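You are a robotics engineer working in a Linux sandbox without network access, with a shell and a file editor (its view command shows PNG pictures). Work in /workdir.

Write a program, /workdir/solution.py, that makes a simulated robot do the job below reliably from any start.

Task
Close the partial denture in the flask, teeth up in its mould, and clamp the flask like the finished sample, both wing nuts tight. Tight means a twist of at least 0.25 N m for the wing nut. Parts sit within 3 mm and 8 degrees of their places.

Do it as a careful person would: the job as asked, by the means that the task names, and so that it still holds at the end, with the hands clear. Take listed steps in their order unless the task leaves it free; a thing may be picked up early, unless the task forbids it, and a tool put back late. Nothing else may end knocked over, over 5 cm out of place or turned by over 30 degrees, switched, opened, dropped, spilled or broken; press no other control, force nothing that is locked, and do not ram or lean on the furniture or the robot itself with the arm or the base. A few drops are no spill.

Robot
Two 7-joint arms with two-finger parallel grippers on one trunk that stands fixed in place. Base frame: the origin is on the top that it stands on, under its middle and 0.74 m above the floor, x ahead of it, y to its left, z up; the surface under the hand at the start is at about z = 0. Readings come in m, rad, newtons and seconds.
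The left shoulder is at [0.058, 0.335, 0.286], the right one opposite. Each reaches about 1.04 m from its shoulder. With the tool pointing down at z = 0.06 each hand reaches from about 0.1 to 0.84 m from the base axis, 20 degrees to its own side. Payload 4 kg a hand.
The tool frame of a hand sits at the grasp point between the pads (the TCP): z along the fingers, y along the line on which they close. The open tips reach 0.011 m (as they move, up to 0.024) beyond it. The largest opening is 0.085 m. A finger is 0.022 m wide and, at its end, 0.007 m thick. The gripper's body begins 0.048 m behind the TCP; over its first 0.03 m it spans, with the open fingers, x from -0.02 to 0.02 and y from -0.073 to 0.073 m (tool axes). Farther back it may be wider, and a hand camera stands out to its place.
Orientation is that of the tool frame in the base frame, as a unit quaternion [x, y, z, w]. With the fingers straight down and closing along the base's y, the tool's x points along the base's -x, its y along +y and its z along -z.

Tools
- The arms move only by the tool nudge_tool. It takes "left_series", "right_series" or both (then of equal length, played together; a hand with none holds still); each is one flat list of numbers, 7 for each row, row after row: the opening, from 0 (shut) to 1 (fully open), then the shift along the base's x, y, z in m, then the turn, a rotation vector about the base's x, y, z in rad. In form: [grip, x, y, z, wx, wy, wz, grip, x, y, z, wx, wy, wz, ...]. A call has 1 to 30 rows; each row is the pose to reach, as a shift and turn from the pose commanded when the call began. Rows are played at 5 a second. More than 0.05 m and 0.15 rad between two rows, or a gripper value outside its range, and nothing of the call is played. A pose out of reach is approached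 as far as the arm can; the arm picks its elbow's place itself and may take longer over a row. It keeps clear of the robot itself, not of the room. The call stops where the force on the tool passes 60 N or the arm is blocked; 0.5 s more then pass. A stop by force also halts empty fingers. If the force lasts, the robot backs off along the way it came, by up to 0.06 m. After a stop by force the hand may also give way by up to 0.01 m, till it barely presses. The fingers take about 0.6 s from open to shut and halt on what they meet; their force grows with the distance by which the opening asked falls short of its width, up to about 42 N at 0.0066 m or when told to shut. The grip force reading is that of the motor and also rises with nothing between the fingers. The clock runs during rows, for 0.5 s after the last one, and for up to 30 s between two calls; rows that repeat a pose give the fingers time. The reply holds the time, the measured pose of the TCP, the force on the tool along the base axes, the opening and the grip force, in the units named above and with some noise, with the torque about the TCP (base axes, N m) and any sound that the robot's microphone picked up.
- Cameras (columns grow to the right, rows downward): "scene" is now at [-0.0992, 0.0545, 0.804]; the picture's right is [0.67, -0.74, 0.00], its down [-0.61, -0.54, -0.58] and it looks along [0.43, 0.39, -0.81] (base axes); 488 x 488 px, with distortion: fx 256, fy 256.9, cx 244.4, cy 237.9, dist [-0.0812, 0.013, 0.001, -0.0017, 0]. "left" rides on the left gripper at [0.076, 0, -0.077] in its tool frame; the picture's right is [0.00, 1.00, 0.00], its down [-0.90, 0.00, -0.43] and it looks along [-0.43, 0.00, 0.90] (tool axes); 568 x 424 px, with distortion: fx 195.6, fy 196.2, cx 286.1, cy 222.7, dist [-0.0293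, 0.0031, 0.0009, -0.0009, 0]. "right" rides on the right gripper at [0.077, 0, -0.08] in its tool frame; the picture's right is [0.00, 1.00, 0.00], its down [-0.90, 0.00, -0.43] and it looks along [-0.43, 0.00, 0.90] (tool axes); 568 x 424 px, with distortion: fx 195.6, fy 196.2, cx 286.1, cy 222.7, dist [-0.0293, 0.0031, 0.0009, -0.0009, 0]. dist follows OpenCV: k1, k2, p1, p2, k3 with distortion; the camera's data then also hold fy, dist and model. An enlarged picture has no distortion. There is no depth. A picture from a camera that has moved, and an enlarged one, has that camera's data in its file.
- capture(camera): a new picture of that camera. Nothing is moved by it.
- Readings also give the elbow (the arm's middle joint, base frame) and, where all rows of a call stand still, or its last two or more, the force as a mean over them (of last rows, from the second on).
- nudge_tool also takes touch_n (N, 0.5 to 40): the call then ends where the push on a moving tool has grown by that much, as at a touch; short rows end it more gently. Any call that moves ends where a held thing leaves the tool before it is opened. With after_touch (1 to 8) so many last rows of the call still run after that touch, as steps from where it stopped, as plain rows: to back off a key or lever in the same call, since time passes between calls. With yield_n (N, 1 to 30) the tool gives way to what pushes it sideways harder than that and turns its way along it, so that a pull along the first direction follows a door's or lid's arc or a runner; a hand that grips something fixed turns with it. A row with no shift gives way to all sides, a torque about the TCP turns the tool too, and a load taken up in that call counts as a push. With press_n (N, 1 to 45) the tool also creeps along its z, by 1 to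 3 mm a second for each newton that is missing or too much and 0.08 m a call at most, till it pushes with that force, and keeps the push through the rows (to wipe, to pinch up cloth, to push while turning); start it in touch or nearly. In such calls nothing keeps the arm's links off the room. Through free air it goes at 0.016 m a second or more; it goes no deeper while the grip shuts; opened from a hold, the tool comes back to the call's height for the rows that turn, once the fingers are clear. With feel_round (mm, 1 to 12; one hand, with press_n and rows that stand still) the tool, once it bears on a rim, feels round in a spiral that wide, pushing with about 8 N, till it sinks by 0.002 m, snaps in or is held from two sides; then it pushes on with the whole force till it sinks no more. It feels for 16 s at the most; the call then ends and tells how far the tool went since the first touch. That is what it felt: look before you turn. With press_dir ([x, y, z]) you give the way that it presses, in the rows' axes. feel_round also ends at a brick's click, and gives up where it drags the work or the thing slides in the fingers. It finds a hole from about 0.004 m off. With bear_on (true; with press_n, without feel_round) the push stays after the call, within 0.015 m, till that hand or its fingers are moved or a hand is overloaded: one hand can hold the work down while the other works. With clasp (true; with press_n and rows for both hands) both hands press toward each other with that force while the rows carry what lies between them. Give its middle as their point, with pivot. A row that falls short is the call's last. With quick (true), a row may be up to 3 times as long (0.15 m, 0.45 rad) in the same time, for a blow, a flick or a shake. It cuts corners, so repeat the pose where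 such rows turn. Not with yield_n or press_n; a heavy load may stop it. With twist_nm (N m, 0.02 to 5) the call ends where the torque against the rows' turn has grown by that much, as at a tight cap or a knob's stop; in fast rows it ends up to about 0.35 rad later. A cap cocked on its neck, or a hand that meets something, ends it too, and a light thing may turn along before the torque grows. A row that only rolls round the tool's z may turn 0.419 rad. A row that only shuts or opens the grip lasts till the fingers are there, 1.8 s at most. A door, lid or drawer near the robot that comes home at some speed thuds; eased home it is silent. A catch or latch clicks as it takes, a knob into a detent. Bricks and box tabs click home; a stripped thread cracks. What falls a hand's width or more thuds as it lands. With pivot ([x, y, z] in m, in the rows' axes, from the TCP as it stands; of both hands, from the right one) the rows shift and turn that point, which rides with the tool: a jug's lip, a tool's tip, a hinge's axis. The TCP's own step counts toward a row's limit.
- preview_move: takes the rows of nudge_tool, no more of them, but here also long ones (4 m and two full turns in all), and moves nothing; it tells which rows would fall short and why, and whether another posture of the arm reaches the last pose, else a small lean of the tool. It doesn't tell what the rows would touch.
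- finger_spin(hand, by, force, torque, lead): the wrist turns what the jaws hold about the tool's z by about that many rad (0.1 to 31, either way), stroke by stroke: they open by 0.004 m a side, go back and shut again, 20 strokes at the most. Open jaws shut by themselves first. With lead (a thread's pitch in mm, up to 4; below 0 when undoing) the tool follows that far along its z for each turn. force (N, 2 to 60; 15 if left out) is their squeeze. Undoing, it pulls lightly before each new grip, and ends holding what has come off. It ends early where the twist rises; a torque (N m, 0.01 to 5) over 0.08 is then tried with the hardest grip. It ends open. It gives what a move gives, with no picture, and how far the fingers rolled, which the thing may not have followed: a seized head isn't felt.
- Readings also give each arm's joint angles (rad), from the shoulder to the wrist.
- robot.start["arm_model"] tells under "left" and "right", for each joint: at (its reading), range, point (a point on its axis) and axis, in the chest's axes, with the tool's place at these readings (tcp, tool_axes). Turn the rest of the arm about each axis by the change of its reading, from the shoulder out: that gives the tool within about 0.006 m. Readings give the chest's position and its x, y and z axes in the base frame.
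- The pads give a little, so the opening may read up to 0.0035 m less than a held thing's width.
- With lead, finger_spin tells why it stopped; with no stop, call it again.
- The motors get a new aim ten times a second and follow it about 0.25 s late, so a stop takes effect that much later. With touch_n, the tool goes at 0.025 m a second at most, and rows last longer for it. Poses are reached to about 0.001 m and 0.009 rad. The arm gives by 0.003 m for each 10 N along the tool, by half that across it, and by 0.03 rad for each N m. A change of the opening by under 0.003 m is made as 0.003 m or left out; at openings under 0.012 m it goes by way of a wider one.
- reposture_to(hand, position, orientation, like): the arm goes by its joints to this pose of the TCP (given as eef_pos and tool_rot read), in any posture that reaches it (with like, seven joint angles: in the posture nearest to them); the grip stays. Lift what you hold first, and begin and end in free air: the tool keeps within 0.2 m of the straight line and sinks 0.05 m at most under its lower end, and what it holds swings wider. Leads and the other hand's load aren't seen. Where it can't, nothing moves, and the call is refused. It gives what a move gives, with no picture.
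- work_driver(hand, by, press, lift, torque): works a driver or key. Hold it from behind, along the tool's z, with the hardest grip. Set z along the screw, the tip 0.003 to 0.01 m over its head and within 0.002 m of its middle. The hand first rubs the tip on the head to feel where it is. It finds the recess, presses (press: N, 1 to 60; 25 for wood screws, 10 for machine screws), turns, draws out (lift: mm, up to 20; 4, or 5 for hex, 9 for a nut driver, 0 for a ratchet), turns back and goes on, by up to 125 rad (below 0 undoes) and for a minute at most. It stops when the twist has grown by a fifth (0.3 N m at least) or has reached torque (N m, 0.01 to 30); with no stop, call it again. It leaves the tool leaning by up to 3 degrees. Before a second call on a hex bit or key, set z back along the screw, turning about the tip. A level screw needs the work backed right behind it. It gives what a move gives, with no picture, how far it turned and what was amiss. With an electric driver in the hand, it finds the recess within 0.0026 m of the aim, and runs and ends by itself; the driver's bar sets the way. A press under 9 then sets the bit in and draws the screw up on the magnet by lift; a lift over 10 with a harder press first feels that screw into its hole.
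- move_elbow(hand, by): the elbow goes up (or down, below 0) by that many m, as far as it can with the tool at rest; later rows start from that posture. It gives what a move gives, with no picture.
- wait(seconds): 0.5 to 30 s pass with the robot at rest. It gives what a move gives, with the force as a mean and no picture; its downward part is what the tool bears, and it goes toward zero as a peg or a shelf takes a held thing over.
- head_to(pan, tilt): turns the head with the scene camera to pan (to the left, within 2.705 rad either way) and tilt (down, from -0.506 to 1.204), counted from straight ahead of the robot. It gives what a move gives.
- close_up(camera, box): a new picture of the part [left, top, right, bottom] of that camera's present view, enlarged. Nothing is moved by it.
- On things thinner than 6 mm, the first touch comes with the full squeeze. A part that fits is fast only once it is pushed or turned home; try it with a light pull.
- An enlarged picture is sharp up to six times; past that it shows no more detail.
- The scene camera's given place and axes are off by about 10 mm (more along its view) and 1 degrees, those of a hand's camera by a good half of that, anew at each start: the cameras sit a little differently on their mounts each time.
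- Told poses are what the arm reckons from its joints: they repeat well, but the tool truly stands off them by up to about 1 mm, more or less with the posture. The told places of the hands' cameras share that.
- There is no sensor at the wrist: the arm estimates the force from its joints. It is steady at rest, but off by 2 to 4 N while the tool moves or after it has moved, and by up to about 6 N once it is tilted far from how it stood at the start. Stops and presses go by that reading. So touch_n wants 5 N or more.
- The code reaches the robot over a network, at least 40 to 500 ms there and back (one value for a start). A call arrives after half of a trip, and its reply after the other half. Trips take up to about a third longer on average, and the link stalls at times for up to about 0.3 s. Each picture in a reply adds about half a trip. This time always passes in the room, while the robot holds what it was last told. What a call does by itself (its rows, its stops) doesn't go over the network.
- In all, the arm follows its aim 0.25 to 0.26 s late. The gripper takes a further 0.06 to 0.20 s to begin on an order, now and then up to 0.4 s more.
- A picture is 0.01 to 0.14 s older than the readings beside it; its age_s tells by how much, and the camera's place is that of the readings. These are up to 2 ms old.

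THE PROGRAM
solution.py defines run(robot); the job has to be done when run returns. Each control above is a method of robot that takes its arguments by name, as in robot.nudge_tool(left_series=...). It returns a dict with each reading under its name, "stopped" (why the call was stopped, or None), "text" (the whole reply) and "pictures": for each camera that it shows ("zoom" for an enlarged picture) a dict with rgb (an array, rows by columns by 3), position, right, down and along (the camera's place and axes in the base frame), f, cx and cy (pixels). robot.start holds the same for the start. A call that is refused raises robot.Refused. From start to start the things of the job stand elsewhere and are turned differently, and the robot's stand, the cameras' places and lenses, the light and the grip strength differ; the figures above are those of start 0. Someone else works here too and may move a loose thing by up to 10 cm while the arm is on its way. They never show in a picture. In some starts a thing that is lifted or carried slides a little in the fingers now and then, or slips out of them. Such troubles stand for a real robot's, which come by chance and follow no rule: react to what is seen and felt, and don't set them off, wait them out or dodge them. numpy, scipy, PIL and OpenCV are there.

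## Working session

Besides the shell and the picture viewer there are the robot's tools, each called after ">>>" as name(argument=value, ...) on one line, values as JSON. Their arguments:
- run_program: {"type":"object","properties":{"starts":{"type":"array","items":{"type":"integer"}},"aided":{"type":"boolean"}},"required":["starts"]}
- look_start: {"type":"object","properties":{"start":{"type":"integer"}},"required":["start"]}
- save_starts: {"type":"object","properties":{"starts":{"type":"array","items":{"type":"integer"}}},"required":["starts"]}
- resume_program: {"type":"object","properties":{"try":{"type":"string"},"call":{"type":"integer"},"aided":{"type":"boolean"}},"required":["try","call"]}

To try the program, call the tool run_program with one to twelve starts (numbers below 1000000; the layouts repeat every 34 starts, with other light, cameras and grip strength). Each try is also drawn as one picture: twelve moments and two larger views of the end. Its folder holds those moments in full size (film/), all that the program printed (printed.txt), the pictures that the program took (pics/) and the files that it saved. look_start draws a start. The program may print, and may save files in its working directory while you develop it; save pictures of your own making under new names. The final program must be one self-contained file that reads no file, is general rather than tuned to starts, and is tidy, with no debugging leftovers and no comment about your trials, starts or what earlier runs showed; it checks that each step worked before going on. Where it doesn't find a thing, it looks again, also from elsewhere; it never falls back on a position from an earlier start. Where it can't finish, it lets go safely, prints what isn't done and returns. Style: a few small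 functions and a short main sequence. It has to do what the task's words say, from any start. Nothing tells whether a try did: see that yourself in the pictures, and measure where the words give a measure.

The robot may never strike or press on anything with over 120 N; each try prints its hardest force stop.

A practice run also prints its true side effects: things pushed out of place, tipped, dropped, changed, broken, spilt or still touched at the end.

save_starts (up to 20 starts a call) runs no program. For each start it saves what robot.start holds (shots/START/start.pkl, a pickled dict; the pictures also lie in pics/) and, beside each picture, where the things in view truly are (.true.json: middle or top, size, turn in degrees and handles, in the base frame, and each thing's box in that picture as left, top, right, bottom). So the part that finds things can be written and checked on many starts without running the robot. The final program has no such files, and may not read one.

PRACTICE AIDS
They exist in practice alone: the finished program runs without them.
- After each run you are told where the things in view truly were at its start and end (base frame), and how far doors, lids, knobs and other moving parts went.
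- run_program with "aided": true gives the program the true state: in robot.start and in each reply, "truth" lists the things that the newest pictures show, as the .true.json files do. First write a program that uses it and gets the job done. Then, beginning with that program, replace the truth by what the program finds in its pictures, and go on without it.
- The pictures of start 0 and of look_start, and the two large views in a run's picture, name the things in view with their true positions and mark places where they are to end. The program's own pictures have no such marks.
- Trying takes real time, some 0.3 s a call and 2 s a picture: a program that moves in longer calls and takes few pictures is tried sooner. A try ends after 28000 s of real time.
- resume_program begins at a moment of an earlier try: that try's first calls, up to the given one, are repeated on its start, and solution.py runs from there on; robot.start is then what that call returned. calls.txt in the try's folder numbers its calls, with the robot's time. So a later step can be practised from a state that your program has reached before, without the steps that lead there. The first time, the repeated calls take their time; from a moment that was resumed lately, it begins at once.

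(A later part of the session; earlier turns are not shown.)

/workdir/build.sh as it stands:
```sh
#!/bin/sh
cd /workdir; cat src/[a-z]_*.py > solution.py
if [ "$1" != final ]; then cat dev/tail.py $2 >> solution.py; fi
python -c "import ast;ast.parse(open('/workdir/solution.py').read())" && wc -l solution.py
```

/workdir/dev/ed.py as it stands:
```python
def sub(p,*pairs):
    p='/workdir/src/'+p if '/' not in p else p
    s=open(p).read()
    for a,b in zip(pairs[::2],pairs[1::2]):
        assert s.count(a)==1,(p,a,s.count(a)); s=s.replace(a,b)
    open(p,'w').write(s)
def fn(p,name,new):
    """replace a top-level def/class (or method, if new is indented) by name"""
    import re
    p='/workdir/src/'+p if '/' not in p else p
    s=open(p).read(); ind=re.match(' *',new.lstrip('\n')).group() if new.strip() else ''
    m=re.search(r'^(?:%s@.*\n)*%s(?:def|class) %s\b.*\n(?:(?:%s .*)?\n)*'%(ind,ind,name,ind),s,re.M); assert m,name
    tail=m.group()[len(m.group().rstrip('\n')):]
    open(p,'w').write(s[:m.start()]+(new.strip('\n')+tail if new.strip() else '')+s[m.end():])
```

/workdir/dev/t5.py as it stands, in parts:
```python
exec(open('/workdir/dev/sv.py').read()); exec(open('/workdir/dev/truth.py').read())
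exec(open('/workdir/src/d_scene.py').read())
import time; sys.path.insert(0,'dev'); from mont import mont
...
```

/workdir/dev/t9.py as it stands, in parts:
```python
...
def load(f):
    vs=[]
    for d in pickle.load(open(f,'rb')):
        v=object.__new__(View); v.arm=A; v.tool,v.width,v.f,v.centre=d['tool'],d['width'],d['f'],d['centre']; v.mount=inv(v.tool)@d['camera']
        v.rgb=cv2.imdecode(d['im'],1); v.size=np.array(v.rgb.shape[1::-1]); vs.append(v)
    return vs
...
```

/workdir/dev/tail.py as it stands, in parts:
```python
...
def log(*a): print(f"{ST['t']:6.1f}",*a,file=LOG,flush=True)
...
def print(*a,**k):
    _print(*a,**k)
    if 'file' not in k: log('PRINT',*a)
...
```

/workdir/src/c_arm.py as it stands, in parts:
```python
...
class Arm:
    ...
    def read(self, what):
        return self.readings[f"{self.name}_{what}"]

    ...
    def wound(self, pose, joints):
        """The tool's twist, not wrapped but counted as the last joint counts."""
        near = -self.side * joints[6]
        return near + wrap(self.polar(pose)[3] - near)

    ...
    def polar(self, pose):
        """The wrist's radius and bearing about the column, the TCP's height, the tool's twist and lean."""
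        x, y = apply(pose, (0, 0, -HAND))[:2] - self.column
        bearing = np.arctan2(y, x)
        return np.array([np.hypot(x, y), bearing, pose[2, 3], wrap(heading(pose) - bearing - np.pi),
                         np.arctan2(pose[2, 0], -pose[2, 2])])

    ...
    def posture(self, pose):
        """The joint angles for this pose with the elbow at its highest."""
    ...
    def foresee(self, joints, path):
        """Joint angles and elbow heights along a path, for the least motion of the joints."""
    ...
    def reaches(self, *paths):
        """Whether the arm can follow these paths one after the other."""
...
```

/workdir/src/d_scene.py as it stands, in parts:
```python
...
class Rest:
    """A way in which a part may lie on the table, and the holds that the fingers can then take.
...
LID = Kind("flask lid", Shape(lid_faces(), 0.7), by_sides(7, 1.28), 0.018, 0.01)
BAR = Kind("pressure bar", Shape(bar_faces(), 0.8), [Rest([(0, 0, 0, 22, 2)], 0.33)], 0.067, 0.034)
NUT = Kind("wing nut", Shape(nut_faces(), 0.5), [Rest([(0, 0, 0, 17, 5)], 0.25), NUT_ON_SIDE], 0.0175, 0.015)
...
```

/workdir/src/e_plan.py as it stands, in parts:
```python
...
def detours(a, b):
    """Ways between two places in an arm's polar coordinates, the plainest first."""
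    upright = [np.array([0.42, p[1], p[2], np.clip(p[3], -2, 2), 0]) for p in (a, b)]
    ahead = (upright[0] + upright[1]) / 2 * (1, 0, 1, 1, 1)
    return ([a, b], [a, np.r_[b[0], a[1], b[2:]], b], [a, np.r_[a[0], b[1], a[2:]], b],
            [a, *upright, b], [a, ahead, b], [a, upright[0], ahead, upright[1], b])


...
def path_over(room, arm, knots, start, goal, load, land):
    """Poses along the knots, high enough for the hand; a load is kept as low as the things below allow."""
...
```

View /workdir/dev/m.png

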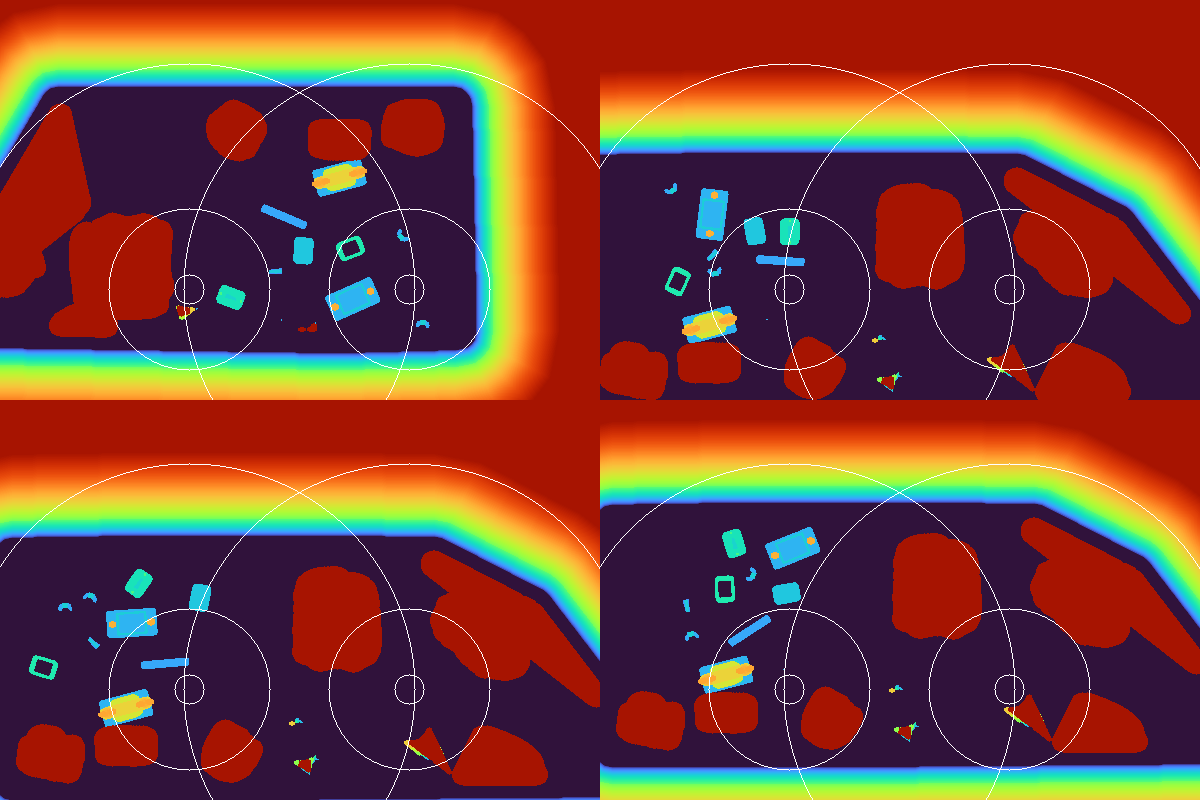

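```bash
cd /workdir && cat > /tmp/e.py <<'EOF'
exec(open('dev/ed.py').read())
sub('d_scene.py',"[Rest([(0, 0, 0, 22, 2)], 0.33)]","[Rest([(x, 0, 0, 22, 2) for x in (0, -40, 40)], 0.33)]")
EOF
python /tmp/e.py; cat > dev/t13.py <<'EOF'
exec(open('/workdir/dev/t12.py').read().split("if __name__=='__main__':\n  for")[0])
_route=route
def route(room,a,g,load=np.zeros((0,3)),before=(),land=True):
    r=_route(room,a,g,load,before,land)
    if not r and before and cnt[0]<4:
        cnt[0]+=1
        d=lambda p:np.r_[p[0],np.degrees(p[1]),p[2],np.degrees(p[3:])].round(2)
        s=before[-1]; q=a.posture(s); print('FAIL from',d(a.polar(s)),np.degrees(q).round(),'to',d(a.polar(g)))
        A,B=a.polar(s),a.polar(g); A[3]=a.wound(s,q)
        for t in B[3]+np.array([0,-2,2])*np.pi:
            if abs(t)<3.7:
                for kn in detours(A,np.r_[B[:3],t,B[4]]):
                    p=path_over(room,a,kn,s,g,load,land)
                    if p: F=a.foresee(q,p); print('   ',round(t,1),np.degrees(F[:,5].min()).round(),F[:,7].min().round(2),np.degrees(F[-1,:7]).round(),np.degrees(np.abs(F[:,:7]).max(0)).round(),a.reaches(before,p))
                    else: print('    post')
    return r
cnt=[0]
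exec("if __name__=='__main__':\n  for"+open('/workdir/dev/t12.py').read().split("if __name__=='__main__':\n  for")[1])
EOF
python dev/t13.py 20 | cut -c1-200; python dev/t12.py 25 31 33
```

```text
FAIL from [   0.28 -174.21    0.03  170.21   30.  ] [-174.   40.    0.  139.  -10.   31.  180.] to [  0.56  34.24   0.03 101.76  30.  ]
    1.8 34.0 0.49 [ 14.  62. -38.  82.   5.  48.  97.] [174.  62.  43. 139.  10.  72. 179.] False
    1.8 34.0 0.49 [ 15.  62. -37.  82.   3.  48.  98.] [174.  62.  40. 139.  36.  79. 179.] False
    1.8 34.0 0.5 [ 17.  60. -33.  82.  -2.  48. 102.] [174.  60.  40. 139.  28.  63. 179.] False
    1.8 35.0 0.45 [  9.  68. -51.  82.  22.  50.  84.] [174.  68.  57. 139.  25.  67. 179.] False
    1.8 34.0 0.48 [ 12.  64. -43.  82.  11.  48.  92.] [174.  64.  47. 139.  15.  70. 179.] False
    1.8 35.0 0.45 [  9.  67. -51.  82.  21.  50.  84.] [174.  67.  57. 139.  25.  67. 179.] False
FAIL from [   0.28 -174.21    0.03  170.21   30.  ] [-174.   40.    0.  139.  -10.   31.  180.] to [  0.52  37.87   0.03 118.13  30.  ]
    2.1 34.0 0.5 [ 15.  60. -41.  90.  10.  51. 107.] [174.  60.  47. 139.  10.  74. 179.] False
    2.1 34.0 0.5 [ 14.  61. -42.  90.  11.  51. 106.] [174.  61.  47. 139.  30.  81. 179.] False
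    2.1 34.0 0.51 [ 17.  59. -36.  90.   4.  50. 111.] [174.  59.  41. 139.  29.  52. 179.] False
    2.1 35.0 0.46 [  9.  66. -53.  90.  25.  54.  95.] [174.  66.  56. 139.  29.  68. 179.] False
    2.1 34.0 0.49 [ 13.  62. -45.  90.  15.  51. 103.] [174.  62.  49. 139.  15.  71. 179.] False
    2.1 35.0 0.46 [  9.  66. -53.  90.  25.  54.  95.] [174.  66.  56. 139.  29.  68. 179.] False
FAIL from [   0.28 -174.21    0.03  170.21   30.  ] [-174.   40.    0.  139.  -10.   31.  180.] to [ 0.55 45.62  0.03 90.38 30.  ]
    1.6 34.0 0.49 [ 26.  62. -38.  82.   4.  42.  87.] [174.  62.  42. 139.  11.  69. 179.] False
    1.6 34.0 0.49 [ 26.  62. -37.  82.   3.  42.  88.] [174.  62.  40. 139.  40.  75. 179.] False
    1.6 34.0 0.5 [ 28.  60. -32.  82.  -4.  42.  93.] [174.  60.  42. 139.  30.  44. 179.] False
    1.6 35.0 0.44 [ 19.  69. -55.  82.  28.  45.  70.] [174.  69.  56. 139.  35.  67. 179.] False
    1.6 34.0 0.47 [ 23.  64. -43.  82.  12.  43.  81.] [174.  64.  47. 139.  14.  67. 179.] False
    1.6 35.0 0.44 [ 19.  69. -54.  82.  28.  45.  70.] [174.  69.  56. 139.  35.  67. 179.] False
FAIL from [   0.28 -174.21    0.03  170.21   30.  ] [-174.   40.    0.  139.  -10.   31.  180.] to [  0.43  43.16   0.03 112.84  30.  ]
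    2.0 34.0 0.54 [ 17.  54. -39. 110.   4.  35. 106.] [174.  54.  45. 139.   9.  59. 179.] False
    2.0 34.0 0.53 [ 15.  56. -44. 110.  12.  35.  99.] [174.  56.  52. 139.  33.  69. 179.] False
    2.0 34.0 0.54 [ 18.  53. -38. 110.   3.  35. 108.] [174.  53.  42. 139.  30.  40. 179.] False
    2.0 35.0 0.49 [  9.  62. -54. 109.  29.  39.  84.] [174.  62.  56. 139.  34.  68. 179.] False
    2.0 34.0 0.52 [ 14.  57. -45. 110.  14.  36.  97.] [174.  57.  49. 139.  15.  66. 179.] False
    2.0 35.0 0.49 [  9.  62. -54. 109.  29.  39.  84.] [174.  62.  56. 139.  34.  68. 179.] False
20 l 17 158 0.45 lamp:l w8 l-20 t103>-39 d62; half:r w78 l-0 t66>36 d29; UP:r w40 l-20 t-33>116 d43;  nut FAIL no way was found to move the wing nut
25 l 10 53 0.44 half:l w56 l-20 t-0>-44 d15;  lid:l w56 l-20 t-13>23 d11;  bar FAIL no way was found to move the pressure bar; UP:l w40 l-20 t-11>135 d10;  nut:l w18 l-20 t15>34 d10; UP:l w40 l-20 t-33>-93 d26
31 l 11 62 0.38 lamp:l w8 l-20 t-17>-67 d24;  bar:l w22 l60 t-167>146 d31;  nut:l w40 l-0 t-56>-85 d9; UP:l w40 l-20 t81>137 d33;  nut:l w40 l-0 t-66>73 d5; UP:l w40 l-20 t-92>92 d11
33 l 6 42 0.35  bar:l w22 l-20 t-55>-47 d13; UP:l w40 l-20 t36>93 d37; UP:l w40 l-0 t134>143 d14
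```

```bash
cd /workdir && ./build.sh dev
```

```text
1577 solution.py
```

>>> run_program(starts=[5,25,20], aided=true)

```text
start 5: the program ran to its end; ended at 907 s after 597 calls; force stops 0; side effects: none; picture: runs/030_start5/film.png
truly, at the start (base frame, m): flask clamp middle [0.426, 0.554, 0.047], turned 92.0 degrees; lower flask half middle [0.319, 0.548, 0.016], turned -104.0 degrees; partial denture middle [0.253, 0.639, 0.008], turned 155.0 degrees; flask ring middle [0.179, 0.664, 0.012], turned 83.0 degrees; flask lid middle [0.45, 0.405, 0.008], turned 74.0 degrees; pressure bar middle [0.278, 0.313, 0.005], turned 67.0 degrees; wing nut middle [0.528, 0.441, 0.009], turned -174.0 degrees; wing nut middle [0.403, 0.824, 0.009], turned 46.0 degrees; finished sample middle [0.104, 0.52, 0.049], turned 105.0 degrees; sample sign middle [-0.011, 0.52, 0.081], turned 90.0 degrees; folded yellow t-shirt middle [0.352, -0.105, 0.031], turned 91.0 degrees; gauze box middle [-0.046, 0.74, 0.03], turned 81.0 degrees; folded yellow t-shirt middle [0.349, -0.109, 0.01], turned 89.0 degrees
truly, at the end (base frame, m): flask clamp middle [0.422, 0.553, 0.047], turned 92.0 degrees; lower flask half middle [0.422, 0.553, 0.028], turned -88.0 degrees; partial denture middle [0.422, 0.553, 0.037], turned -88.0 degrees; flask ring middle [0.422, 0.553, 0.046], turned 92.0 degrees; flask lid middle [0.422, 0.554, 0.059], turned 92.0 degrees; pressure bar middle [0.422, 0.553, 0.072], turned 92.0 degrees; wing nut middle [0.42, 0.611, 0.087], turned 125.0 degrees; wing nut middle [0.424, 0.495, 0.087], turned -58.0 degrees; finished sample middle [0.104, 0.52, 0.049], turned 105.0 degrees; sample sign middle [-0.011, 0.52, 0.081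], turned 90.0 degrees
truly, parts that move: teal box right back ear turns from 90 (shut) to 0 (open) degrees: 0 at the start, 0 to 0 on the way, 0 at the end
Trouble: the denture does not sit right
The denture is closed in the flask, and both wing nuts are tight.

start 25: the program ran to its end; ended at 1139 s after 794 calls; force stops 0; side effects: none; picture: runs/030_start25/film.png
truly, at the start (base frame, m): flask clamp middle [0.285, 0.562, 0.047], turned -7.0 degrees; lower flask half middle [0.233, 0.329, 0.016], turned -1.0 degrees; partial denture middle [0.162, 0.561, 0.008], turned -46.0 degrees; flask ring middle [0.084, 0.665, 0.012], turned 155.0 degrees; flask lid middle [0.235, 0.434, 0.008], turned 10.0 degrees; pressure bar middle [0.146, 0.357, 0.005], turned 86.0 degrees; wing nut middle [0.36, 0.683, 0.009], turned 126.0 degrees; wing nut middle [0.112, 0.554, 0.009], turned 100.0 degrees; finished sample middle [-0.046, 0.57, 0.049], turned 105.0 degrees; sample sign middle [-0.161, 0.57, 0.081], turned 90.0 degrees; folded yellow t-shirt middle [0.202, -0.055, 0.031], turned 91.0 degrees; folded yellow t-shirt middle [0.199, -0.059, 0.01], turned 89.0 degrees; gauze box middle [-0.196, 0.79, 0.03], turned 81.0 degrees
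truly, at the end (base frame, m): flask clamp middle [0.285, 0.562, 0.047], turned -7.0 degrees; lower flask half middle [0.233, 0.329, 0.016], turned -1.0 degrees; partial denture middle [0.162, 0.561, 0.008], turned -46.0 degrees; flask ring middle [0.084, 0.665, 0.012], turned 155.0 degrees; flask lid middle [0.235, 0.434, 0.008], turned 10.0 degrees; pressure bar middle [0.146, 0.357, 0.005], turned 86.0 degrees; wing nut middle [0.36, 0.683, 0.009], turned 126.0 degrees; wing nut middle [0.112, 0.554, 0.009], turned 100.0 degrees; folded yellow t-shirt middle [0.202, -0.055, 0.031], turned 91.0 degrees; folded yellow t-shirt middle [0.199, -0.059, 0.01], turned 89.0 degrees; finished sample middle [-0.046, 0.57, 0.049], turned 105.0 degrees
truly, parts that move: teal box right side turns from 90 (shut) to 0 (open) degrees: -0 at the start, -0 to -0 on the way, -0 at the end; teal box right back ear turns from 90 (shut) to 0 (open) degrees: 0 at the start, 0 to 0 on the way, 0 at the end; teal box right front ear turns from 90 (shut) to 0 (open) degrees: -0 at the start, -0 to -0 on the way, -0 at the end
Trouble: not found: flask ring, wing nut
Trouble: not found: flask ring
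Trouble: not found: flask ring
Stopped, as not found: flask ring. Not done: the lower flask half is not in its place; the denture is not in its place; the flask ring is not in its place; the flask lid is not in its place; the pressure bar is not in its place; the wing nut is not in its place; the wing nut is not in its place

start 20: the program ran to its end; ended at 1156 s after 852 calls; force stops 0; side effects: none; picture: runs/030_start20/film.png
truly, at the start (base frame, m): flask clamp middle [0.031, -0.16, 0.047], turned 114.0 degrees; lower flask half middle [0.036, 0.206, 0.016], turned 69.0 degrees; partial denture middle [0.114, 0.072, 0.008], turned -88.0 degrees; flask ring middle [0.183, -0.153, 0.012], turned -69.0 degrees; flask lid middle [0.176, -0.012, 0.008], turned 177.0 degrees; pressure bar middle [0.278, 0.046, 0.005], turned -113.0 degrees; wing nut middle [0.22, -0.308, 0.009], turned 41.0 degrees; wing nut middle [-0.043, -0.37, 0.009], turned -94.0 degrees; sample sign middle [0.511, -0.12, 0.081], turned -90.0 degrees; finished sample middle [0.396, -0.12, 0.049], turned -75.0 degrees; gauze box middle [0.546, -0.34, 0.03], turned -99.0 degrees; pumice tub middle [0.536, 0.19, 0.05], turned -70.0 degrees
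truly, at the end (base frame, m): flask clamp middle [0.287, -0.123, 0.047], turned -84.0 degrees; lower flask half middle [0.288, -0.123, 0.028], turned -84.0 degrees; flask ring middle [0.288, -0.123, 0.046], turned -84.0 degrees; flask lid middle [0.288, -0.122, 0.059], turned 96.0 degrees; pressure bar middle [0.287, -0.123, 0.072], turned -84.0 degrees; wing nut middle [0.293, -0.18, 0.087], turned -53.0 degrees; wing nut middle [0.281, -0.065, 0.087], turned 130.0 degrees; finished sample middle [0.396, -0.12, 0.049], turned -75.0 degrees; sample sign middle [0.511, -0.12, 0.081], turned -90.0 degrees; gauze box middle [0.546, -0.34, 0.03], turned -99.0 degrees
Trouble: the denture does not sit right
Trouble: the denture does not sit right
Trouble: the wing nut slipped out of the fingers
Trouble: the wing nut slipped out of the fingers
The denture is closed in the flask, and both wing nuts are tight.
```

```bash
cd /workdir; for s in 5 25 20; do echo == $s; tail -1 runs/030_start$s/log.txt; done; grep -E "MOVE|PRINT|LOST|IDENT" runs/030_start5/log.txt | cut -c1-190; grep -B22 -A3 "does not sit right" runs/030_start5/log.txt | cut -c1-170
```

```text
== 5
 906.8 END real 1325 calls 597 previews 63
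== 25
1134.1 END real 1177 calls 794 previews 97
== 20
1156.3 END real 1631 calls 846 previews 188
  91.6 IDENT 48 views
 119.7 MOVE lower flask half left seat w56 r0.34 tw37 lean-0 -> r0.43 tw61 [426.1 552.8 12.0 | -88.1 0.0 0.0] (real 140s, previews 14)
 149.2 MOVE denture left seat w10 r0.36 tw-85 lean-0 -> r0.42 tw61 [425.2 552.2 30.3 | -87.9 0.0 0.0] (real 178s, previews 18)
 188.1 PRINT Trouble: the denture does not sit right
 191.5 MOVE denture left seat w10 r0.41 tw66 lean5 -> r0.42 tw61 [425.1 551.7 30.3 | -87.9 0.0 0.0] (real 226s, previews 22)
 224.9 MOVE flask ring left seat w56 r0.35 tw13 lean-0 -> r0.43 tw61 [425.0 552.2 34.0 | -87.9 0.0 0.0] (real 267s, previews 26)
 255.8 MOVE flask lid left seat w56 r0.40 tw63 lean-0 -> r0.43 tw61 [424.8 552.9 52.0 | 92.1 0.0 0.0] (real 308s, previews 30)
 291.9 MOVE pressure bar right relay w22 r0.59 tw-5 lean15 -> r0.57 tw-19 [349.4 250.9 0.0 | 47.2 0.0 0.0] (real 353s, previews 35)
 333.0 MOVE pressure bar left seat w22 r0.30 tw62 lean-0 -> r0.43 tw61 [424.8 552.4 67.0 | 92.0 0.0 0.0] (real 389s, previews 40)
 367.0 MOVE wing nut left setup w40 r0.59 tw-87 lean-20 -> r0.61 tw-134 [368.8 691.0 3.0 | 26.5 0.0 20.0] (real 432s, previews 44)
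 393.8 MOVE wing nut left seat w17 r0.47 tw-23 lean-0 -> r0.40 tw-22 [426.9 494.6 84.5 | 2.0 0.0 0.0] (real 458s, previews 48)
 588.5 MOVE wing nut left setup w40 r0.51 tw69 lean-20 -> r0.50 tw93 [417.6 741.3 3.0 | -154.6 0.0 20.0] (real 804s, previews 52)
 614.1 MOVE wing nut left seat w17 r0.54 tw-24 lean-0 -> r0.46 tw-37 [422.5 609.0 84.5 | -179.8 0.0 0.0] (real 827s, previews 56)
 903.9 PRINT The denture is closed in the flask, and both wing nuts are tight.
 135.3   o002 clamp 0.75 [424.9 552.1 -0.1 | 92.1 0.2 0.1] err [-1.  -1.7 -0.2] yaw 0 tilt 0
 141.8   o003 ask half 0.79 [424.9 552.7 20.2 | -87.5 0.1 -0.1] err [-1.1 -1.4  0.2] yaw 1 tilt 0
 141.8   o003 clamp 0.63 [425.0 552.2 -0.0 | 91.9 -0.1 0.0] err [-1.  -1.9 -0.1] yaw -0 tilt 0
 146.5   sank 8.3 of 11.8 True [-1.2, 0.5, -1.7]
 149.2   o004 clamp 0.64 [425.2 552.3 0.1 | 92.0 -0.1 0.1] err [-0.8 -1.8  0. ] yaw -0 tilt 0
 149.2   o004 ask half 0.77 [425.2 552.2 12.7 | -87.9 -0.2 0.1] err [-0.8 -0.8  0.7] yaw 0 tilt 0
 149.2      lead sk half 0.87 err [-0.8 -0.8  0.7] yaw 0 tilt 0
 149.2 STATE 116
 149.2 MOVE denture left seat w10 r0.36 tw-85 lean-0 -> r0.42 tw61 [425.2 552.2 30.3 | -87.9 0.0 0.0] (real 178s, previews 18)
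 156.7   at left [246.8 639.6 87.8 | -25.7 0.1 -179.9] [-79.  30. -28. 120.  24.  36.  61.] elbow 0.65
 156.7   o005 denture 0.70 [250.8 638.6 0.1 | 155.6 -0.0 -0.0] err [-2.2 -0.4 -0.2] yaw 1 tilt 0
 156.7      lead denture 0.4 err [-2.2 -0.4 -0.2] yaw 1 tilt 0
 165.9   picked w 0.0095
 172.6   at left [426.2 545.8 145.0 | 91.8 0.1 179.9] [-25.  27.   8. 105.  -5.  49. -56.] elbow 0.66
 172.6   o006 denture 0.55 [425.1 552.0 109.4 | -88.1 5.3 0.4] err [-0.9 -2.7 -2.9] yaw -0 tilt 0
 172.6   o006 ask half 0.75 [424.9 551.9 12.4 | -88.0 -0.1 0.0] err [-1.1 -1.1  0.4] yaw 0 tilt 0
 180.6   o007 denture 0.59 [424.6 551.7 40.0 | -87.7 -2.3 0.1] err [-0.4 -3.  -2.3] yaw 0 tilt 5
 180.6   o007 ask half 0.77 [425.2 552.0 12.4 | -88.0 -0.0 0.0] err [-0.8 -1.   0.4] yaw 0 tilt 0
 185.3   sank 7.4 of 11.8 True [0.5, -0.5, -0.8]
 188.1   o008 ask half 0.77 [425.1 551.7 12.5 | -87.9 -0.1 -0.0] err [-0.9 -1.2  0.5] yaw 0 tilt 0
 188.1   o008 denture 0.69 [425.1 554.4 33.3 | -87.5 5.5 0.1] err [-0.9 -1.3  0.9] yaw 1 tilt 7
 188.1      lead denture 0.76 err [-0.9 -1.3  0.9] yaw 1 tilt 7
 188.1 PRINT Trouble: the denture does not sit right
 191.5 STATE 145
 191.5 MOVE denture left seat w10 r0.41 tw66 lean5 -> r0.42 tw61 [425.1 551.7 30.3 | -87.9 0.0 0.0] (real 226s, previews 22)
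 194.6   at left [424.7 545.3 120.1 | 92.5 -5.1 179.8] [-19.  28.  12. 109.  -1.  41. -62.] elbow 0.66
```

```bash
cd /workdir && grep -A11 -E "IDENT" runs/030_start25/log.txt | grep -v " at " | cut -c1-150 | head -50; ls runs/030_start25/
```

```text
 112.7 IDENT 42 views
 112.7     clamp MISSING
 112.7     lower flask half MISSING
 112.7     denture [164.0 561.0 0.0 | -47.8 0.0 0.0] err [ 2.  -0.  -0.3] yaw -2 tilt 0
 112.7     flask ring MISSING
 112.7     flask lid MISSING
 112.7     pressure bar [147.4 357.1 0.0 | 86.3 0.0 0.0] err [1.4 0.1 0.1] yaw 0 tilt 0
 112.7     wing nut [103.6 551.2 8.5 | 101.9 0.0 90.0] err [ 1.9 -0.6 -0.5] yaw 2 tilt 90
 112.7     wing nut MISSING
 112.7     finished sample MISSING
--
 230.2 IDENT 84 views
 230.2     clamp MISSING
 230.2     lower flask half MISSING
 230.2     flask ring MISSING
 230.2     flask lid MISSING
 230.2     wing nut MISSING
 230.2     finished sample MISSING
--
 393.2 IDENT 156 views
 393.2     clamp [286.4 561.5 0.0 | -6.2 0.0 0.0] err [ 1.4 -0.5 -0.1] yaw 1 tilt 0
 393.2     lower flask half [233.7 330.8 0.0 | -0.8 0.0 0.0] err [0.7 1.8 0. ] yaw 0 tilt 0
 393.2     flask ring MISSING
 393.2     flask lid [236.1 434.9 0.0 | -169.7 0.0 0.0] err [ 1.1  0.9 -0.5] yaw 180 tilt 0
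 393.2     wing nut MISSING
 393.2     finished sample MISSING
 393.2 PRINT Trouble: not found: flask ring, wing nut
--
 498.8 IDENT 42 views
 498.8     flask ring MISSING
 498.8     wing nut [224.4 684.4 0.0 | 98.3 0.0 0.0] err [-135.6    1.4    1.5] yaw -28 tilt 90
 498.8     finished sample MISSING
--
 609.1 IDENT 84 views
 609.1     flask ring MISSING
 609.1     finished sample MISSING
--
 767.0 IDENT 156 views
 767.0     flask ring MISSING
 767.0     finished sample MISSING
 767.0 PRINT Trouble: not found: flask ring
--
 865.9 IDENT 42 views
 865.9     flask ring MISSING
 865.9     finished sample MISSING
 976.4 IDENT 84 views
 976.4     flask ring MISSING
 976.4     finished sample MISSING
--
1134.1 IDENT 156 views
calls.txt
carve1.png
carve2.png
carve3.png
carve4.png
carve5.png
carve6.png
carve7.png
carve8.png
carve9.png
film
film.png
log.txt
pics
printed.txt
solution.py
views1.pkl
views2.pkl
views3.pkl
views4.pkl
views5.pkl
views6.pkl
views7.pkl
views8.pkl
views9.pkl
```

```bash
cd /workdir && cat dev/t9.py; python - <<'EOF'
import pickle,cv2,numpy as np
V=pickle.load(open('runs/030_start25/views1.pkl','rb'))
ims=[cv2.resize(cv2.imdecode(v['im'],1)[:,:,::-1],(284,212)) for v in V[:24]]
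rows=[np.hstack([ims[6*s+i] for i in (0,4,3)]) for s in range(4)]
c=cv2.imread('runs/030_start25/carve1.png')[100:500,100:600]
cv2.imwrite('dev/m.png',np.hstack([np.vstack(rows),np.vstack([c,cv2.imread('runs/030_start25/carve3.png')[100:548-8,100:600],np.zeros((8,500,3),np.uint8)])]))
EOF
```

```text
# offline identify on saved views: t9.py runs/028_start3/views1.pkl ...
import pickle,glob,sys,re,time
sys.path.insert(0,'/workdir/dev'); from truth import layouts
exec(''.join(open(f).read() for f in sorted(glob.glob('/workdir/src/[a-e]_*.py'))))
np.set_printoptions(precision=1,suppress=True,linewidth=200)
class A: mount_error=np.zeros(6)
def load(f):
    vs=[]
    for d in pickle.load(open(f,'rb')):
        v=object.__new__(View); v.arm=A; v.tool,v.width,v.f,v.centre=d['tool'],d['width'],d['f'],d['centre']; v.mount=inv(v.tool)@d['camera']
        v.rgb=cv2.imdecode(d['im'],1); v.size=np.array(v.rgb.shape[1::-1]); vs.append(v)
    return vs
def fresh(): return [Part(k) for k in (stack(0),LOWER,DENTURE,RING,LID,BAR,NUT,NUT,SAMPLE)]
if __name__=='__main__':
  _ex=examine
  for f in sys.argv[1:]:
    k=int(re.search(r'start(\d+)',f)[1])%34; T=layouts()[k]; views=load(f); H=carve(views); parts=fresh(); t0=time.time(); rec=[]
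    def examine(views,kind,rest,place):
        r=_ex(views,kind,rest,place); rec.append((kind,rest,place,r)); return r
    identify(views,H,parts,[]); out=[]
    for p in parts:
        c=[t for t in T if p.kind.name in t['name']]
        if p.seen:
            P=apply(p.pose,(p.kind.shape.points.min(0)+p.kind.shape.points.max(0))/2); e=min([norm(P[:2]-t['centre'][:2]) for t in c] or [0])
            sc=max(r.score for kk,_,_,r in rec if kk is p.kind and norm(r.pose[:2,3]-p.pose[:2,3])<.002)
            out.append(f'{p.kind.name[-4:]} {e*1e3:.0f}/{sc:.2f}'+('' if p.rest is p.kind.rests[1 if p.kind is NUT else 0] else ' REST%d'%p.kind.rests.index(p.rest)))
        else:
            out.append(f'{p.kind.name[-4:]} MISSING '+str([(round(norm(pl[:2,3]-t['centre'][:2])*1e3),round(float(r.score),2)) for t in c for kk,rest,pl,r in rec if kk is p.kind and norm(pl[:2,3]-t['centre'][:2])<.025]))
    print(f[5:],len(views),f'{time.time()-t0:.0f}s',' | '.join(out),flush=True)
```

View /workdir/dev/m.png

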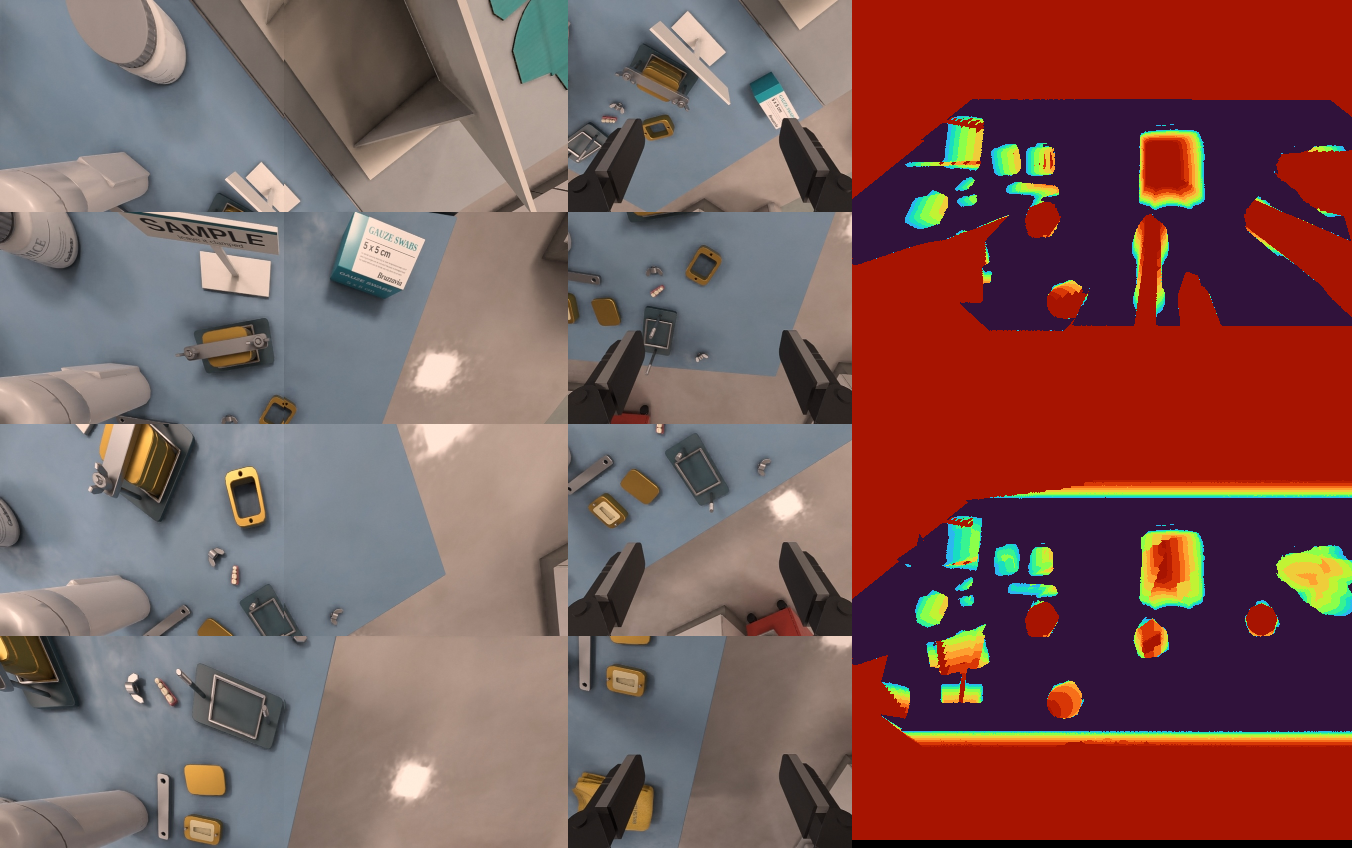

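```bash
cd /workdir && ls shots | wc -l; cat > dev/t15.py <<'EOF'
import pickle,glob,numpy as np,cv2
np.set_printoptions(precision=2,suppress=True,linewidth=200)
R=[]
for f in sorted(glob.glob('shots/*/start.pkl'),key=lambda f:int(f.split('/')[1])):
    S=pickle.load(open(f,'rb'))
    for h in ('left','right'):
        im=cv2.GaussianBlur(S['pictures'][h]['rgb'].astype(np.float32),(0,0),1); r,g,b=np.log(im+4).transpose(2,0,1); t=np.dstack([b-r,g-(r+b)/2,b])
        ok=(cv2.morphologyEx(b,cv2.MORPH_GRADIENT,np.ones((3,3)))<.05)&(b>3.9); T=t[ok]
        H,e0,e1=np.histogram2d(T[:,0],T[:,1],[np.arange(-1,1.3,.02),np.arange(-.3,.3,.01)]); H=cv2.GaussianBlur(H,(0,0),1.5)
        pk=np.argwhere((H==cv2.dilate(H,np.ones((9,9))))&(H>.15*H.max())); pk=pk[np.argsort(-H[tuple(pk.T)])][:3]
        R.append((f.split('/')[1],h[0],[(round(e0[i],2),round(e1[j],2),round(H[i,j]/H.max(),1)) for i,j in pk]))
A=np.array([max(p[2])[:2] for p in R]); print(np.sort(A[:,0])); print(np.sort(A[:,1]))
for i in np.argsort(A[:,0])[:5]: print(R[i][:2],np.array(R[i][2]).tolist())
EOF
python dev/t15.py; grep -E "MOVE|PRINT|LOST|IDENT" runs/030_start20/log.txt | cut -c1-200
```

```text
34
[0.14 0.16 0.24 0.24 0.26 0.3  0.3  0.3  0.3  0.3  0.3  0.3  0.3  0.3  0.32 0.32 0.32 0.32 0.32 0.32 0.34 0.34 0.34 0.34 0.34 0.34 0.34 0.34 0.36 0.36 0.36 0.36 0.36 0.36 0.36 0.36 0.36 0.38 0.38
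 0.38 0.38 0.38 0.38 0.4  0.4  0.4  0.4  0.4  0.42 0.42 0.42 0.42 0.42 0.42 0.42 0.42 0.42 0.44 0.44 0.44 0.44 0.44 0.46 0.46 0.46 0.48 0.48 0.48]
[0.   0.   0.   0.   0.01 0.01 0.01 0.01 0.01 0.01 0.01 0.01 0.01 0.01 0.01 0.01 0.02 0.02 0.02 0.02 0.02 0.02 0.02 0.02 0.02 0.02 0.02 0.02 0.02 0.02 0.02 0.02 0.02 0.02 0.02 0.02 0.02 0.02 0.02
 0.03 0.03 0.03 0.03 0.03 0.03 0.03 0.03 0.03 0.03 0.03 0.03 0.03 0.03 0.03 0.03 0.03 0.03 0.03 0.04 0.04 0.04 0.04 0.04 0.04 0.04 0.04 0.04 0.05]
('31', 'r') [[0.14, 0.0, 1.0], [-0.28, -0.03, 0.9]]
('25', 'l') [[0.16, 0.0, 1.0], [-0.26, -0.03, 0.9]]
('24', 'l') [[0.24, 0.01, 1.0], [-0.18, -0.01, 0.8]]
('19', 'r') [[0.24, 0.01, 1.0], [-0.14, -0.02, 0.5]]
('27', 'l') [[0.26, 0.04, 1.0], [-0.12, 0.01, 0.4]]
  89.4 IDENT 54 views
 119.0 MOVE clamp left relay w8 r0.52 tw-77 lean15 -> r0.45 tw97 [277.0 -131.5 0.0 | -68.4 0.0 0.0] (real 151s, previews 22)
 165.0 MOVE lower flask half right relay w56 r0.54 tw157 lean-0 -> r0.58 tw6 [323.3 186.2 0.0 | -110.5 0.0 0.0] (real 198s, previews 28)
 216.8 MOVE lower flask half left seat w56 r0.30 tw-82 lean-0 -> r0.51 tw-4 [277.0 -131.5 12.0 | -68.4 0.0 0.0] (real 252s, previews 35)
 255.4 MOVE denture left seat w10 r0.27 tw-9 lean-0 -> r0.52 tw-9 [276.3 -132.5 30.3 | -73.8 0.0 0.0] (real 301s, previews 39)
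 287.8 PRINT Trouble: the denture does not sit right
 291.1 MOVE denture left seat w10 r0.49 tw-9 lean5 -> r0.52 tw-9 [276.1 -132.1 30.3 | -73.8 0.0 0.0] (real 346s, previews 43)
 316.9 PRINT Trouble: the denture does not sit right
 320.1 MOVE denture left seat w10 r0.49 tw-10 lean5 -> r0.52 tw-9 [276.7 -132.0 30.3 | -73.6 0.0 0.0] (real 384s, previews 47)
 352.3 MOVE flask ring left seat w56 r0.50 tw6 lean-0 -> r0.51 tw-9 [276.9 -132.0 34.0 | -73.8 0.0 0.0] (real 424s, previews 51)
 382.5 MOVE flask lid left seat w56 r0.36 tw68 lean-0 -> r0.51 tw-9 [277.3 -132.4 52.0 | -73.8 0.0 0.0] (real 467s, previews 55)
 414.4 MOVE pressure bar left seat w22 r0.36 tw-57 lean-0 -> r0.51 tw-9 [276.9 -131.6 67.0 | -73.7 0.0 0.0] (real 512s, previews 59)
 458.4 MOVE wing nut right relay w18 r0.30 tw-161 lean45 -> r0.53 tw135 [167.7 60.8 8.5 | 5.4 0.0 90.0] (real 643s, previews 151)
 492.5 LOST [('sk clamp', [0.274, -0.132, 0.047], 0), ('ask half', [0.275, -0.132, 0.028], 0), (' denture', [0.275, -0.132, 0.038], 0), ('ask ring', [0.275, -0.132, 0.046], 0), ('lask lid', [0.275, -0
 492.5 PRINT Trouble: the wing nut slipped out of the fingers
 501.5 IDENT 6 views
 513.1 MOVE wing nut right relay w40 r0.28 tw-172 lean30 -> r0.56 tw25 [396.1 323.4 8.5 | -8.2 0.0 90.0] (real 683s, previews 157)
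 574.6 MOVE wing nut left setup w40 r0.35 tw-75 lean-20 -> r0.59 tw137 [452.2 529.4 3.0 | -128.2 0.0 20.0] (real 744s, previews 162)
 611.2 MOVE wing nut left seat w17 r0.44 tw25 lean-0 -> r0.45 tw80 [260.4 -76.6 84.5 | -163.9 0.0 0.0] (real 782s, previews 166)
 627.1 LOST [('sk clamp', [0.274, -0.132, 0.047], 0), ('ask half', [0.275, -0.132, 0.028], 0), (' denture', [0.275, -0.132, 0.038], 0), ('ask ring', [0.275, -0.132, 0.046], 0), ('lask lid', [0.275, -0
 627.1 PRINT Trouble: the wing nut slipped out of the fingers
 642.1 IDENT 12 views
 642.1 MOVE wing nut left seat w17 r0.44 tw53 lean-0 -> r0.45 tw80 [260.4 -76.6 84.5 | 16.1 0.0 0.0] (real 823s, previews 172)
 843.8 MOVE wing nut right setup w40 r0.25 tw-34 lean-20 -> r0.58 tw111 [304.7 156.5 3.0 | -120.5 0.0 20.0] (real 1121s, previews 177)
 886.1 MOVE wing nut left seat w17 r0.30 tw-85 lean-0 -> r0.56 tw75 [290.5 -182.1 84.5 | 9.5 0.0 0.0] (real 1165s, previews 182)
1153.7 PRINT The denture is closed in the flask, and both wing nuts are tight.
```

```bash
cd /workdir && cat dev/mont.py; python dev/mont.py 2>/dev/null; python - <<'EOF'
import cv2,numpy as np
ims=[cv2.imread(f'runs/030_start5/o{n:03d}.jpg') for n in (5,6,7,8)]
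print([i.shape for i in ims])
cv2.imwrite('dev/m.png',np.vstack([np.hstack(ims[:2]),np.hstack(ims[2:])]))
EOF
grep -E "denture|ask half|sank" runs/030_start20/log.txt | awk '$1>255 && $1<353' | cut -c1-130
```

```text
import sys,cv2,numpy as np
def mont(files,out,cols,scale=1.0,labels=None):
    ims=[cv2.imread(f) if isinstance(f,str) else f for f in files]
    ims=[cv2.resize(i,None,fx=scale,fy=scale,interpolation=cv2.INTER_AREA if scale<1 else cv2.INTER_CUBIC) for i in ims]
    h=max(i.shape[0] for i in ims); w=max(i.shape[1] for i in ims)
    rows=(len(ims)+cols-1)//cols
    M=np.zeros((rows*h,cols*w,3),np.uint8)
    for k,i in enumerate(ims):
        r,c=divmod(k,cols); M[r*h:r*h+i.shape[0],c*w:c*w+i.shape[1]]=i
        if labels: cv2.putText(M,str(labels[k]),(c*w+4,r*h+16),0,0.5,(0,255,255),1)
    cv2.imwrite(out,M)
if __name__=='__main__':
    out=sys.argv[1]; cols=int(sys.argv[2]); sc=float(sys.argv[3]); mont(sys.argv[4:],out,cols,sc,[f.split('/')[-1] for f in sys.argv[4:]])
[(421, 568, 3), (421, 568, 3), (421, 568, 3), (421, 568, 3)]
 255.4   o006 ask half 0.74 [276.3 -132.5 12.0 | -73.8 0.1 0.0] err [ 2.3 -0.5  0. ] yaw 0 tilt 0
 255.4 MOVE denture left seat w10 r0.27 tw-9 lean-0 -> r0.52 tw-9 [276.3 -132.5 30.3 | -73.8 0.0 0.0] (real 301s, previews 39)
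 260.4   o007 denture 0.73 [116.0 72.3 0.0 | -88.3 -0.0 0.0] err [ 2.   0.3 -0.3] yaw -0 tilt 0
 260.4      lead denture 0.42 err [ 2.   0.3 -0.3] yaw -0 tilt 0
 272.9   o008 denture 0.51 [278.5 -130.6 110.8 | -74.7 -0.5 0.1] err [ 1.4  1.4 -1.5] yaw -1 tilt 0
 272.9   o008 ask half 0.70 [276.5 -132.3 12.4 | -73.8 0.1 0.0] err [ 2.5 -0.3  0.4] yaw 0 tilt 0
 280.7   o009 denture 0.48 [275.7 -132.5 39.2 | -74.1 0.8 0.2] err [ 0.7  1.4 -2.1] yaw -1 tilt 1
 280.7   o009 ask half 0.75 [276.2 -132.1 12.1 | -73.8 0.0 0.0] err [ 2.2 -0.1  0.1] yaw 0 tilt 0
 285.0   sank 7.5 of 11.9 True [-0.5, 1.5, 1.5]
 287.8   o010 ask half 0.76 [276.1 -132.1 12.3 | -73.8 0.1 0.0] err [ 2.1 -0.1  0.3] yaw 0 tilt 0
 287.8   o010 denture 0.66 [277.2 -134.1 33.0 | -72.7 -5.2 -0.5] err [2.  0.6 0.7] yaw 0 tilt 7
 287.8      lead denture 0.78 err [2.  0.6 0.7] yaw 0 tilt 7
 287.8 PRINT Trouble: the denture does not sit right
 291.1 MOVE denture left seat w10 r0.49 tw-9 lean5 -> r0.52 tw-9 [276.1 -132.1 30.3 | -73.8 0.0 0.0] (real 346s, previews 43)
 293.7   o011 denture 0.73 [277.1 -134.3 33.0 | -72.6 -5.2 -0.5] err [2.  0.4 0.7] yaw 0 tilt 7
 293.7      lead denture 1.15 err [2.  0.4 0.7] yaw 0 tilt 7
 305.0   o012 denture 0.45 [277.0 -131.6 110.0 | -72.1 -2.8 -0.4] err [ 0.9  0.8 -1.3] yaw 2 tilt 4
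 305.0   o012 ask half 0.73 [276.8 -132.3 12.2 | -73.6 0.0 0.0] err [ 1.8 -0.3  0.2] yaw 0 tilt 0
 310.7   o013 denture 0.48 [276.6 -131.3 39.2 | -73.7 0.8 -0.4] err [ 0.7  2.6 -2.1] yaw 2 tilt 3
 310.7   o013 ask half 0.74 [276.9 -132.1 12.2 | -73.7 0.1 0.0] err [ 1.9 -0.2  0.2] yaw 0 tilt 0
 314.1   sank 6.9 of 12.2 True [0.3, 1.6, 0.0]
 316.9   o014 ask half 0.76 [276.7 -132.0 12.1 | -73.6 0.1 0.0] err [ 1.7 -0.1  0.1] yaw 0 tilt 0
 316.9   o014 denture 0.63 [277.8 -135.1 33.1 | -74.4 -4.6 0.1] err [1.6 0.5 0.8] yaw -0 tilt 7
 316.9      lead denture 1.5 err [1.6 0.5 0.8] yaw -0 tilt 7
 316.9 PRINT Trouble: the denture does not sit right
 320.1 MOVE denture left seat w10 r0.49 tw-10 lean5 -> r0.52 tw-9 [276.7 -132.0 30.3 | -73.6 0.0 0.0] (real 384s, previews 47)
 322.7   o015 denture 0.71 [277.7 -134.9 33.1 | -74.3 -4.6 0.1] err [1.5 0.7 0.8] yaw -0 tilt 7
 322.7      lead denture 1.86 err [1.5 0.7 0.8] yaw -0 tilt 7
 334.1   o016 denture 0.47 [277.7 -131.9 110.0 | -71.9 -2.5 -0.6] err [ 1.6  0.5 -0.3] yaw 1 tilt 1
 334.1   o016 ask half 0.70 [277.0 -132.1 12.2 | -73.7 0.1 0.0] err [ 2.  -0.1  0.2] yaw 0 tilt 0
 341.9   o017 denture 0.50 [275.6 -131.8 39.0 | -73.7 -0.0 -0.9] err [ 1.7  1.2 -0.3] yaw 1 tilt 2
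 341.9   o017 ask half 0.74 [277.0 -132.1 12.1 | -73.8 0.0 0.0] err [ 2.  -0.1  0.1] yaw 0 tilt 0
 346.3   sank 6.9 of 12.5 True [1.5, 2.0, -0.6]
 348.9   o018 ask half 0.76 [276.9 -132.0 12.2 | -73.8 0.1 -0.0] err [ 1.9 -0.   0.2] yaw 0 tilt 0
 348.9   o018 denture 0.60 [277.4 -132.5 32.4 | -74.0 1.4 0.1] err [ 2.5 -0.7  2.1] yaw 0 tilt 0
 348.9      lead denture 2.17 err [ 2.5 -0.7  2.1] yaw 0 tilt 0
```

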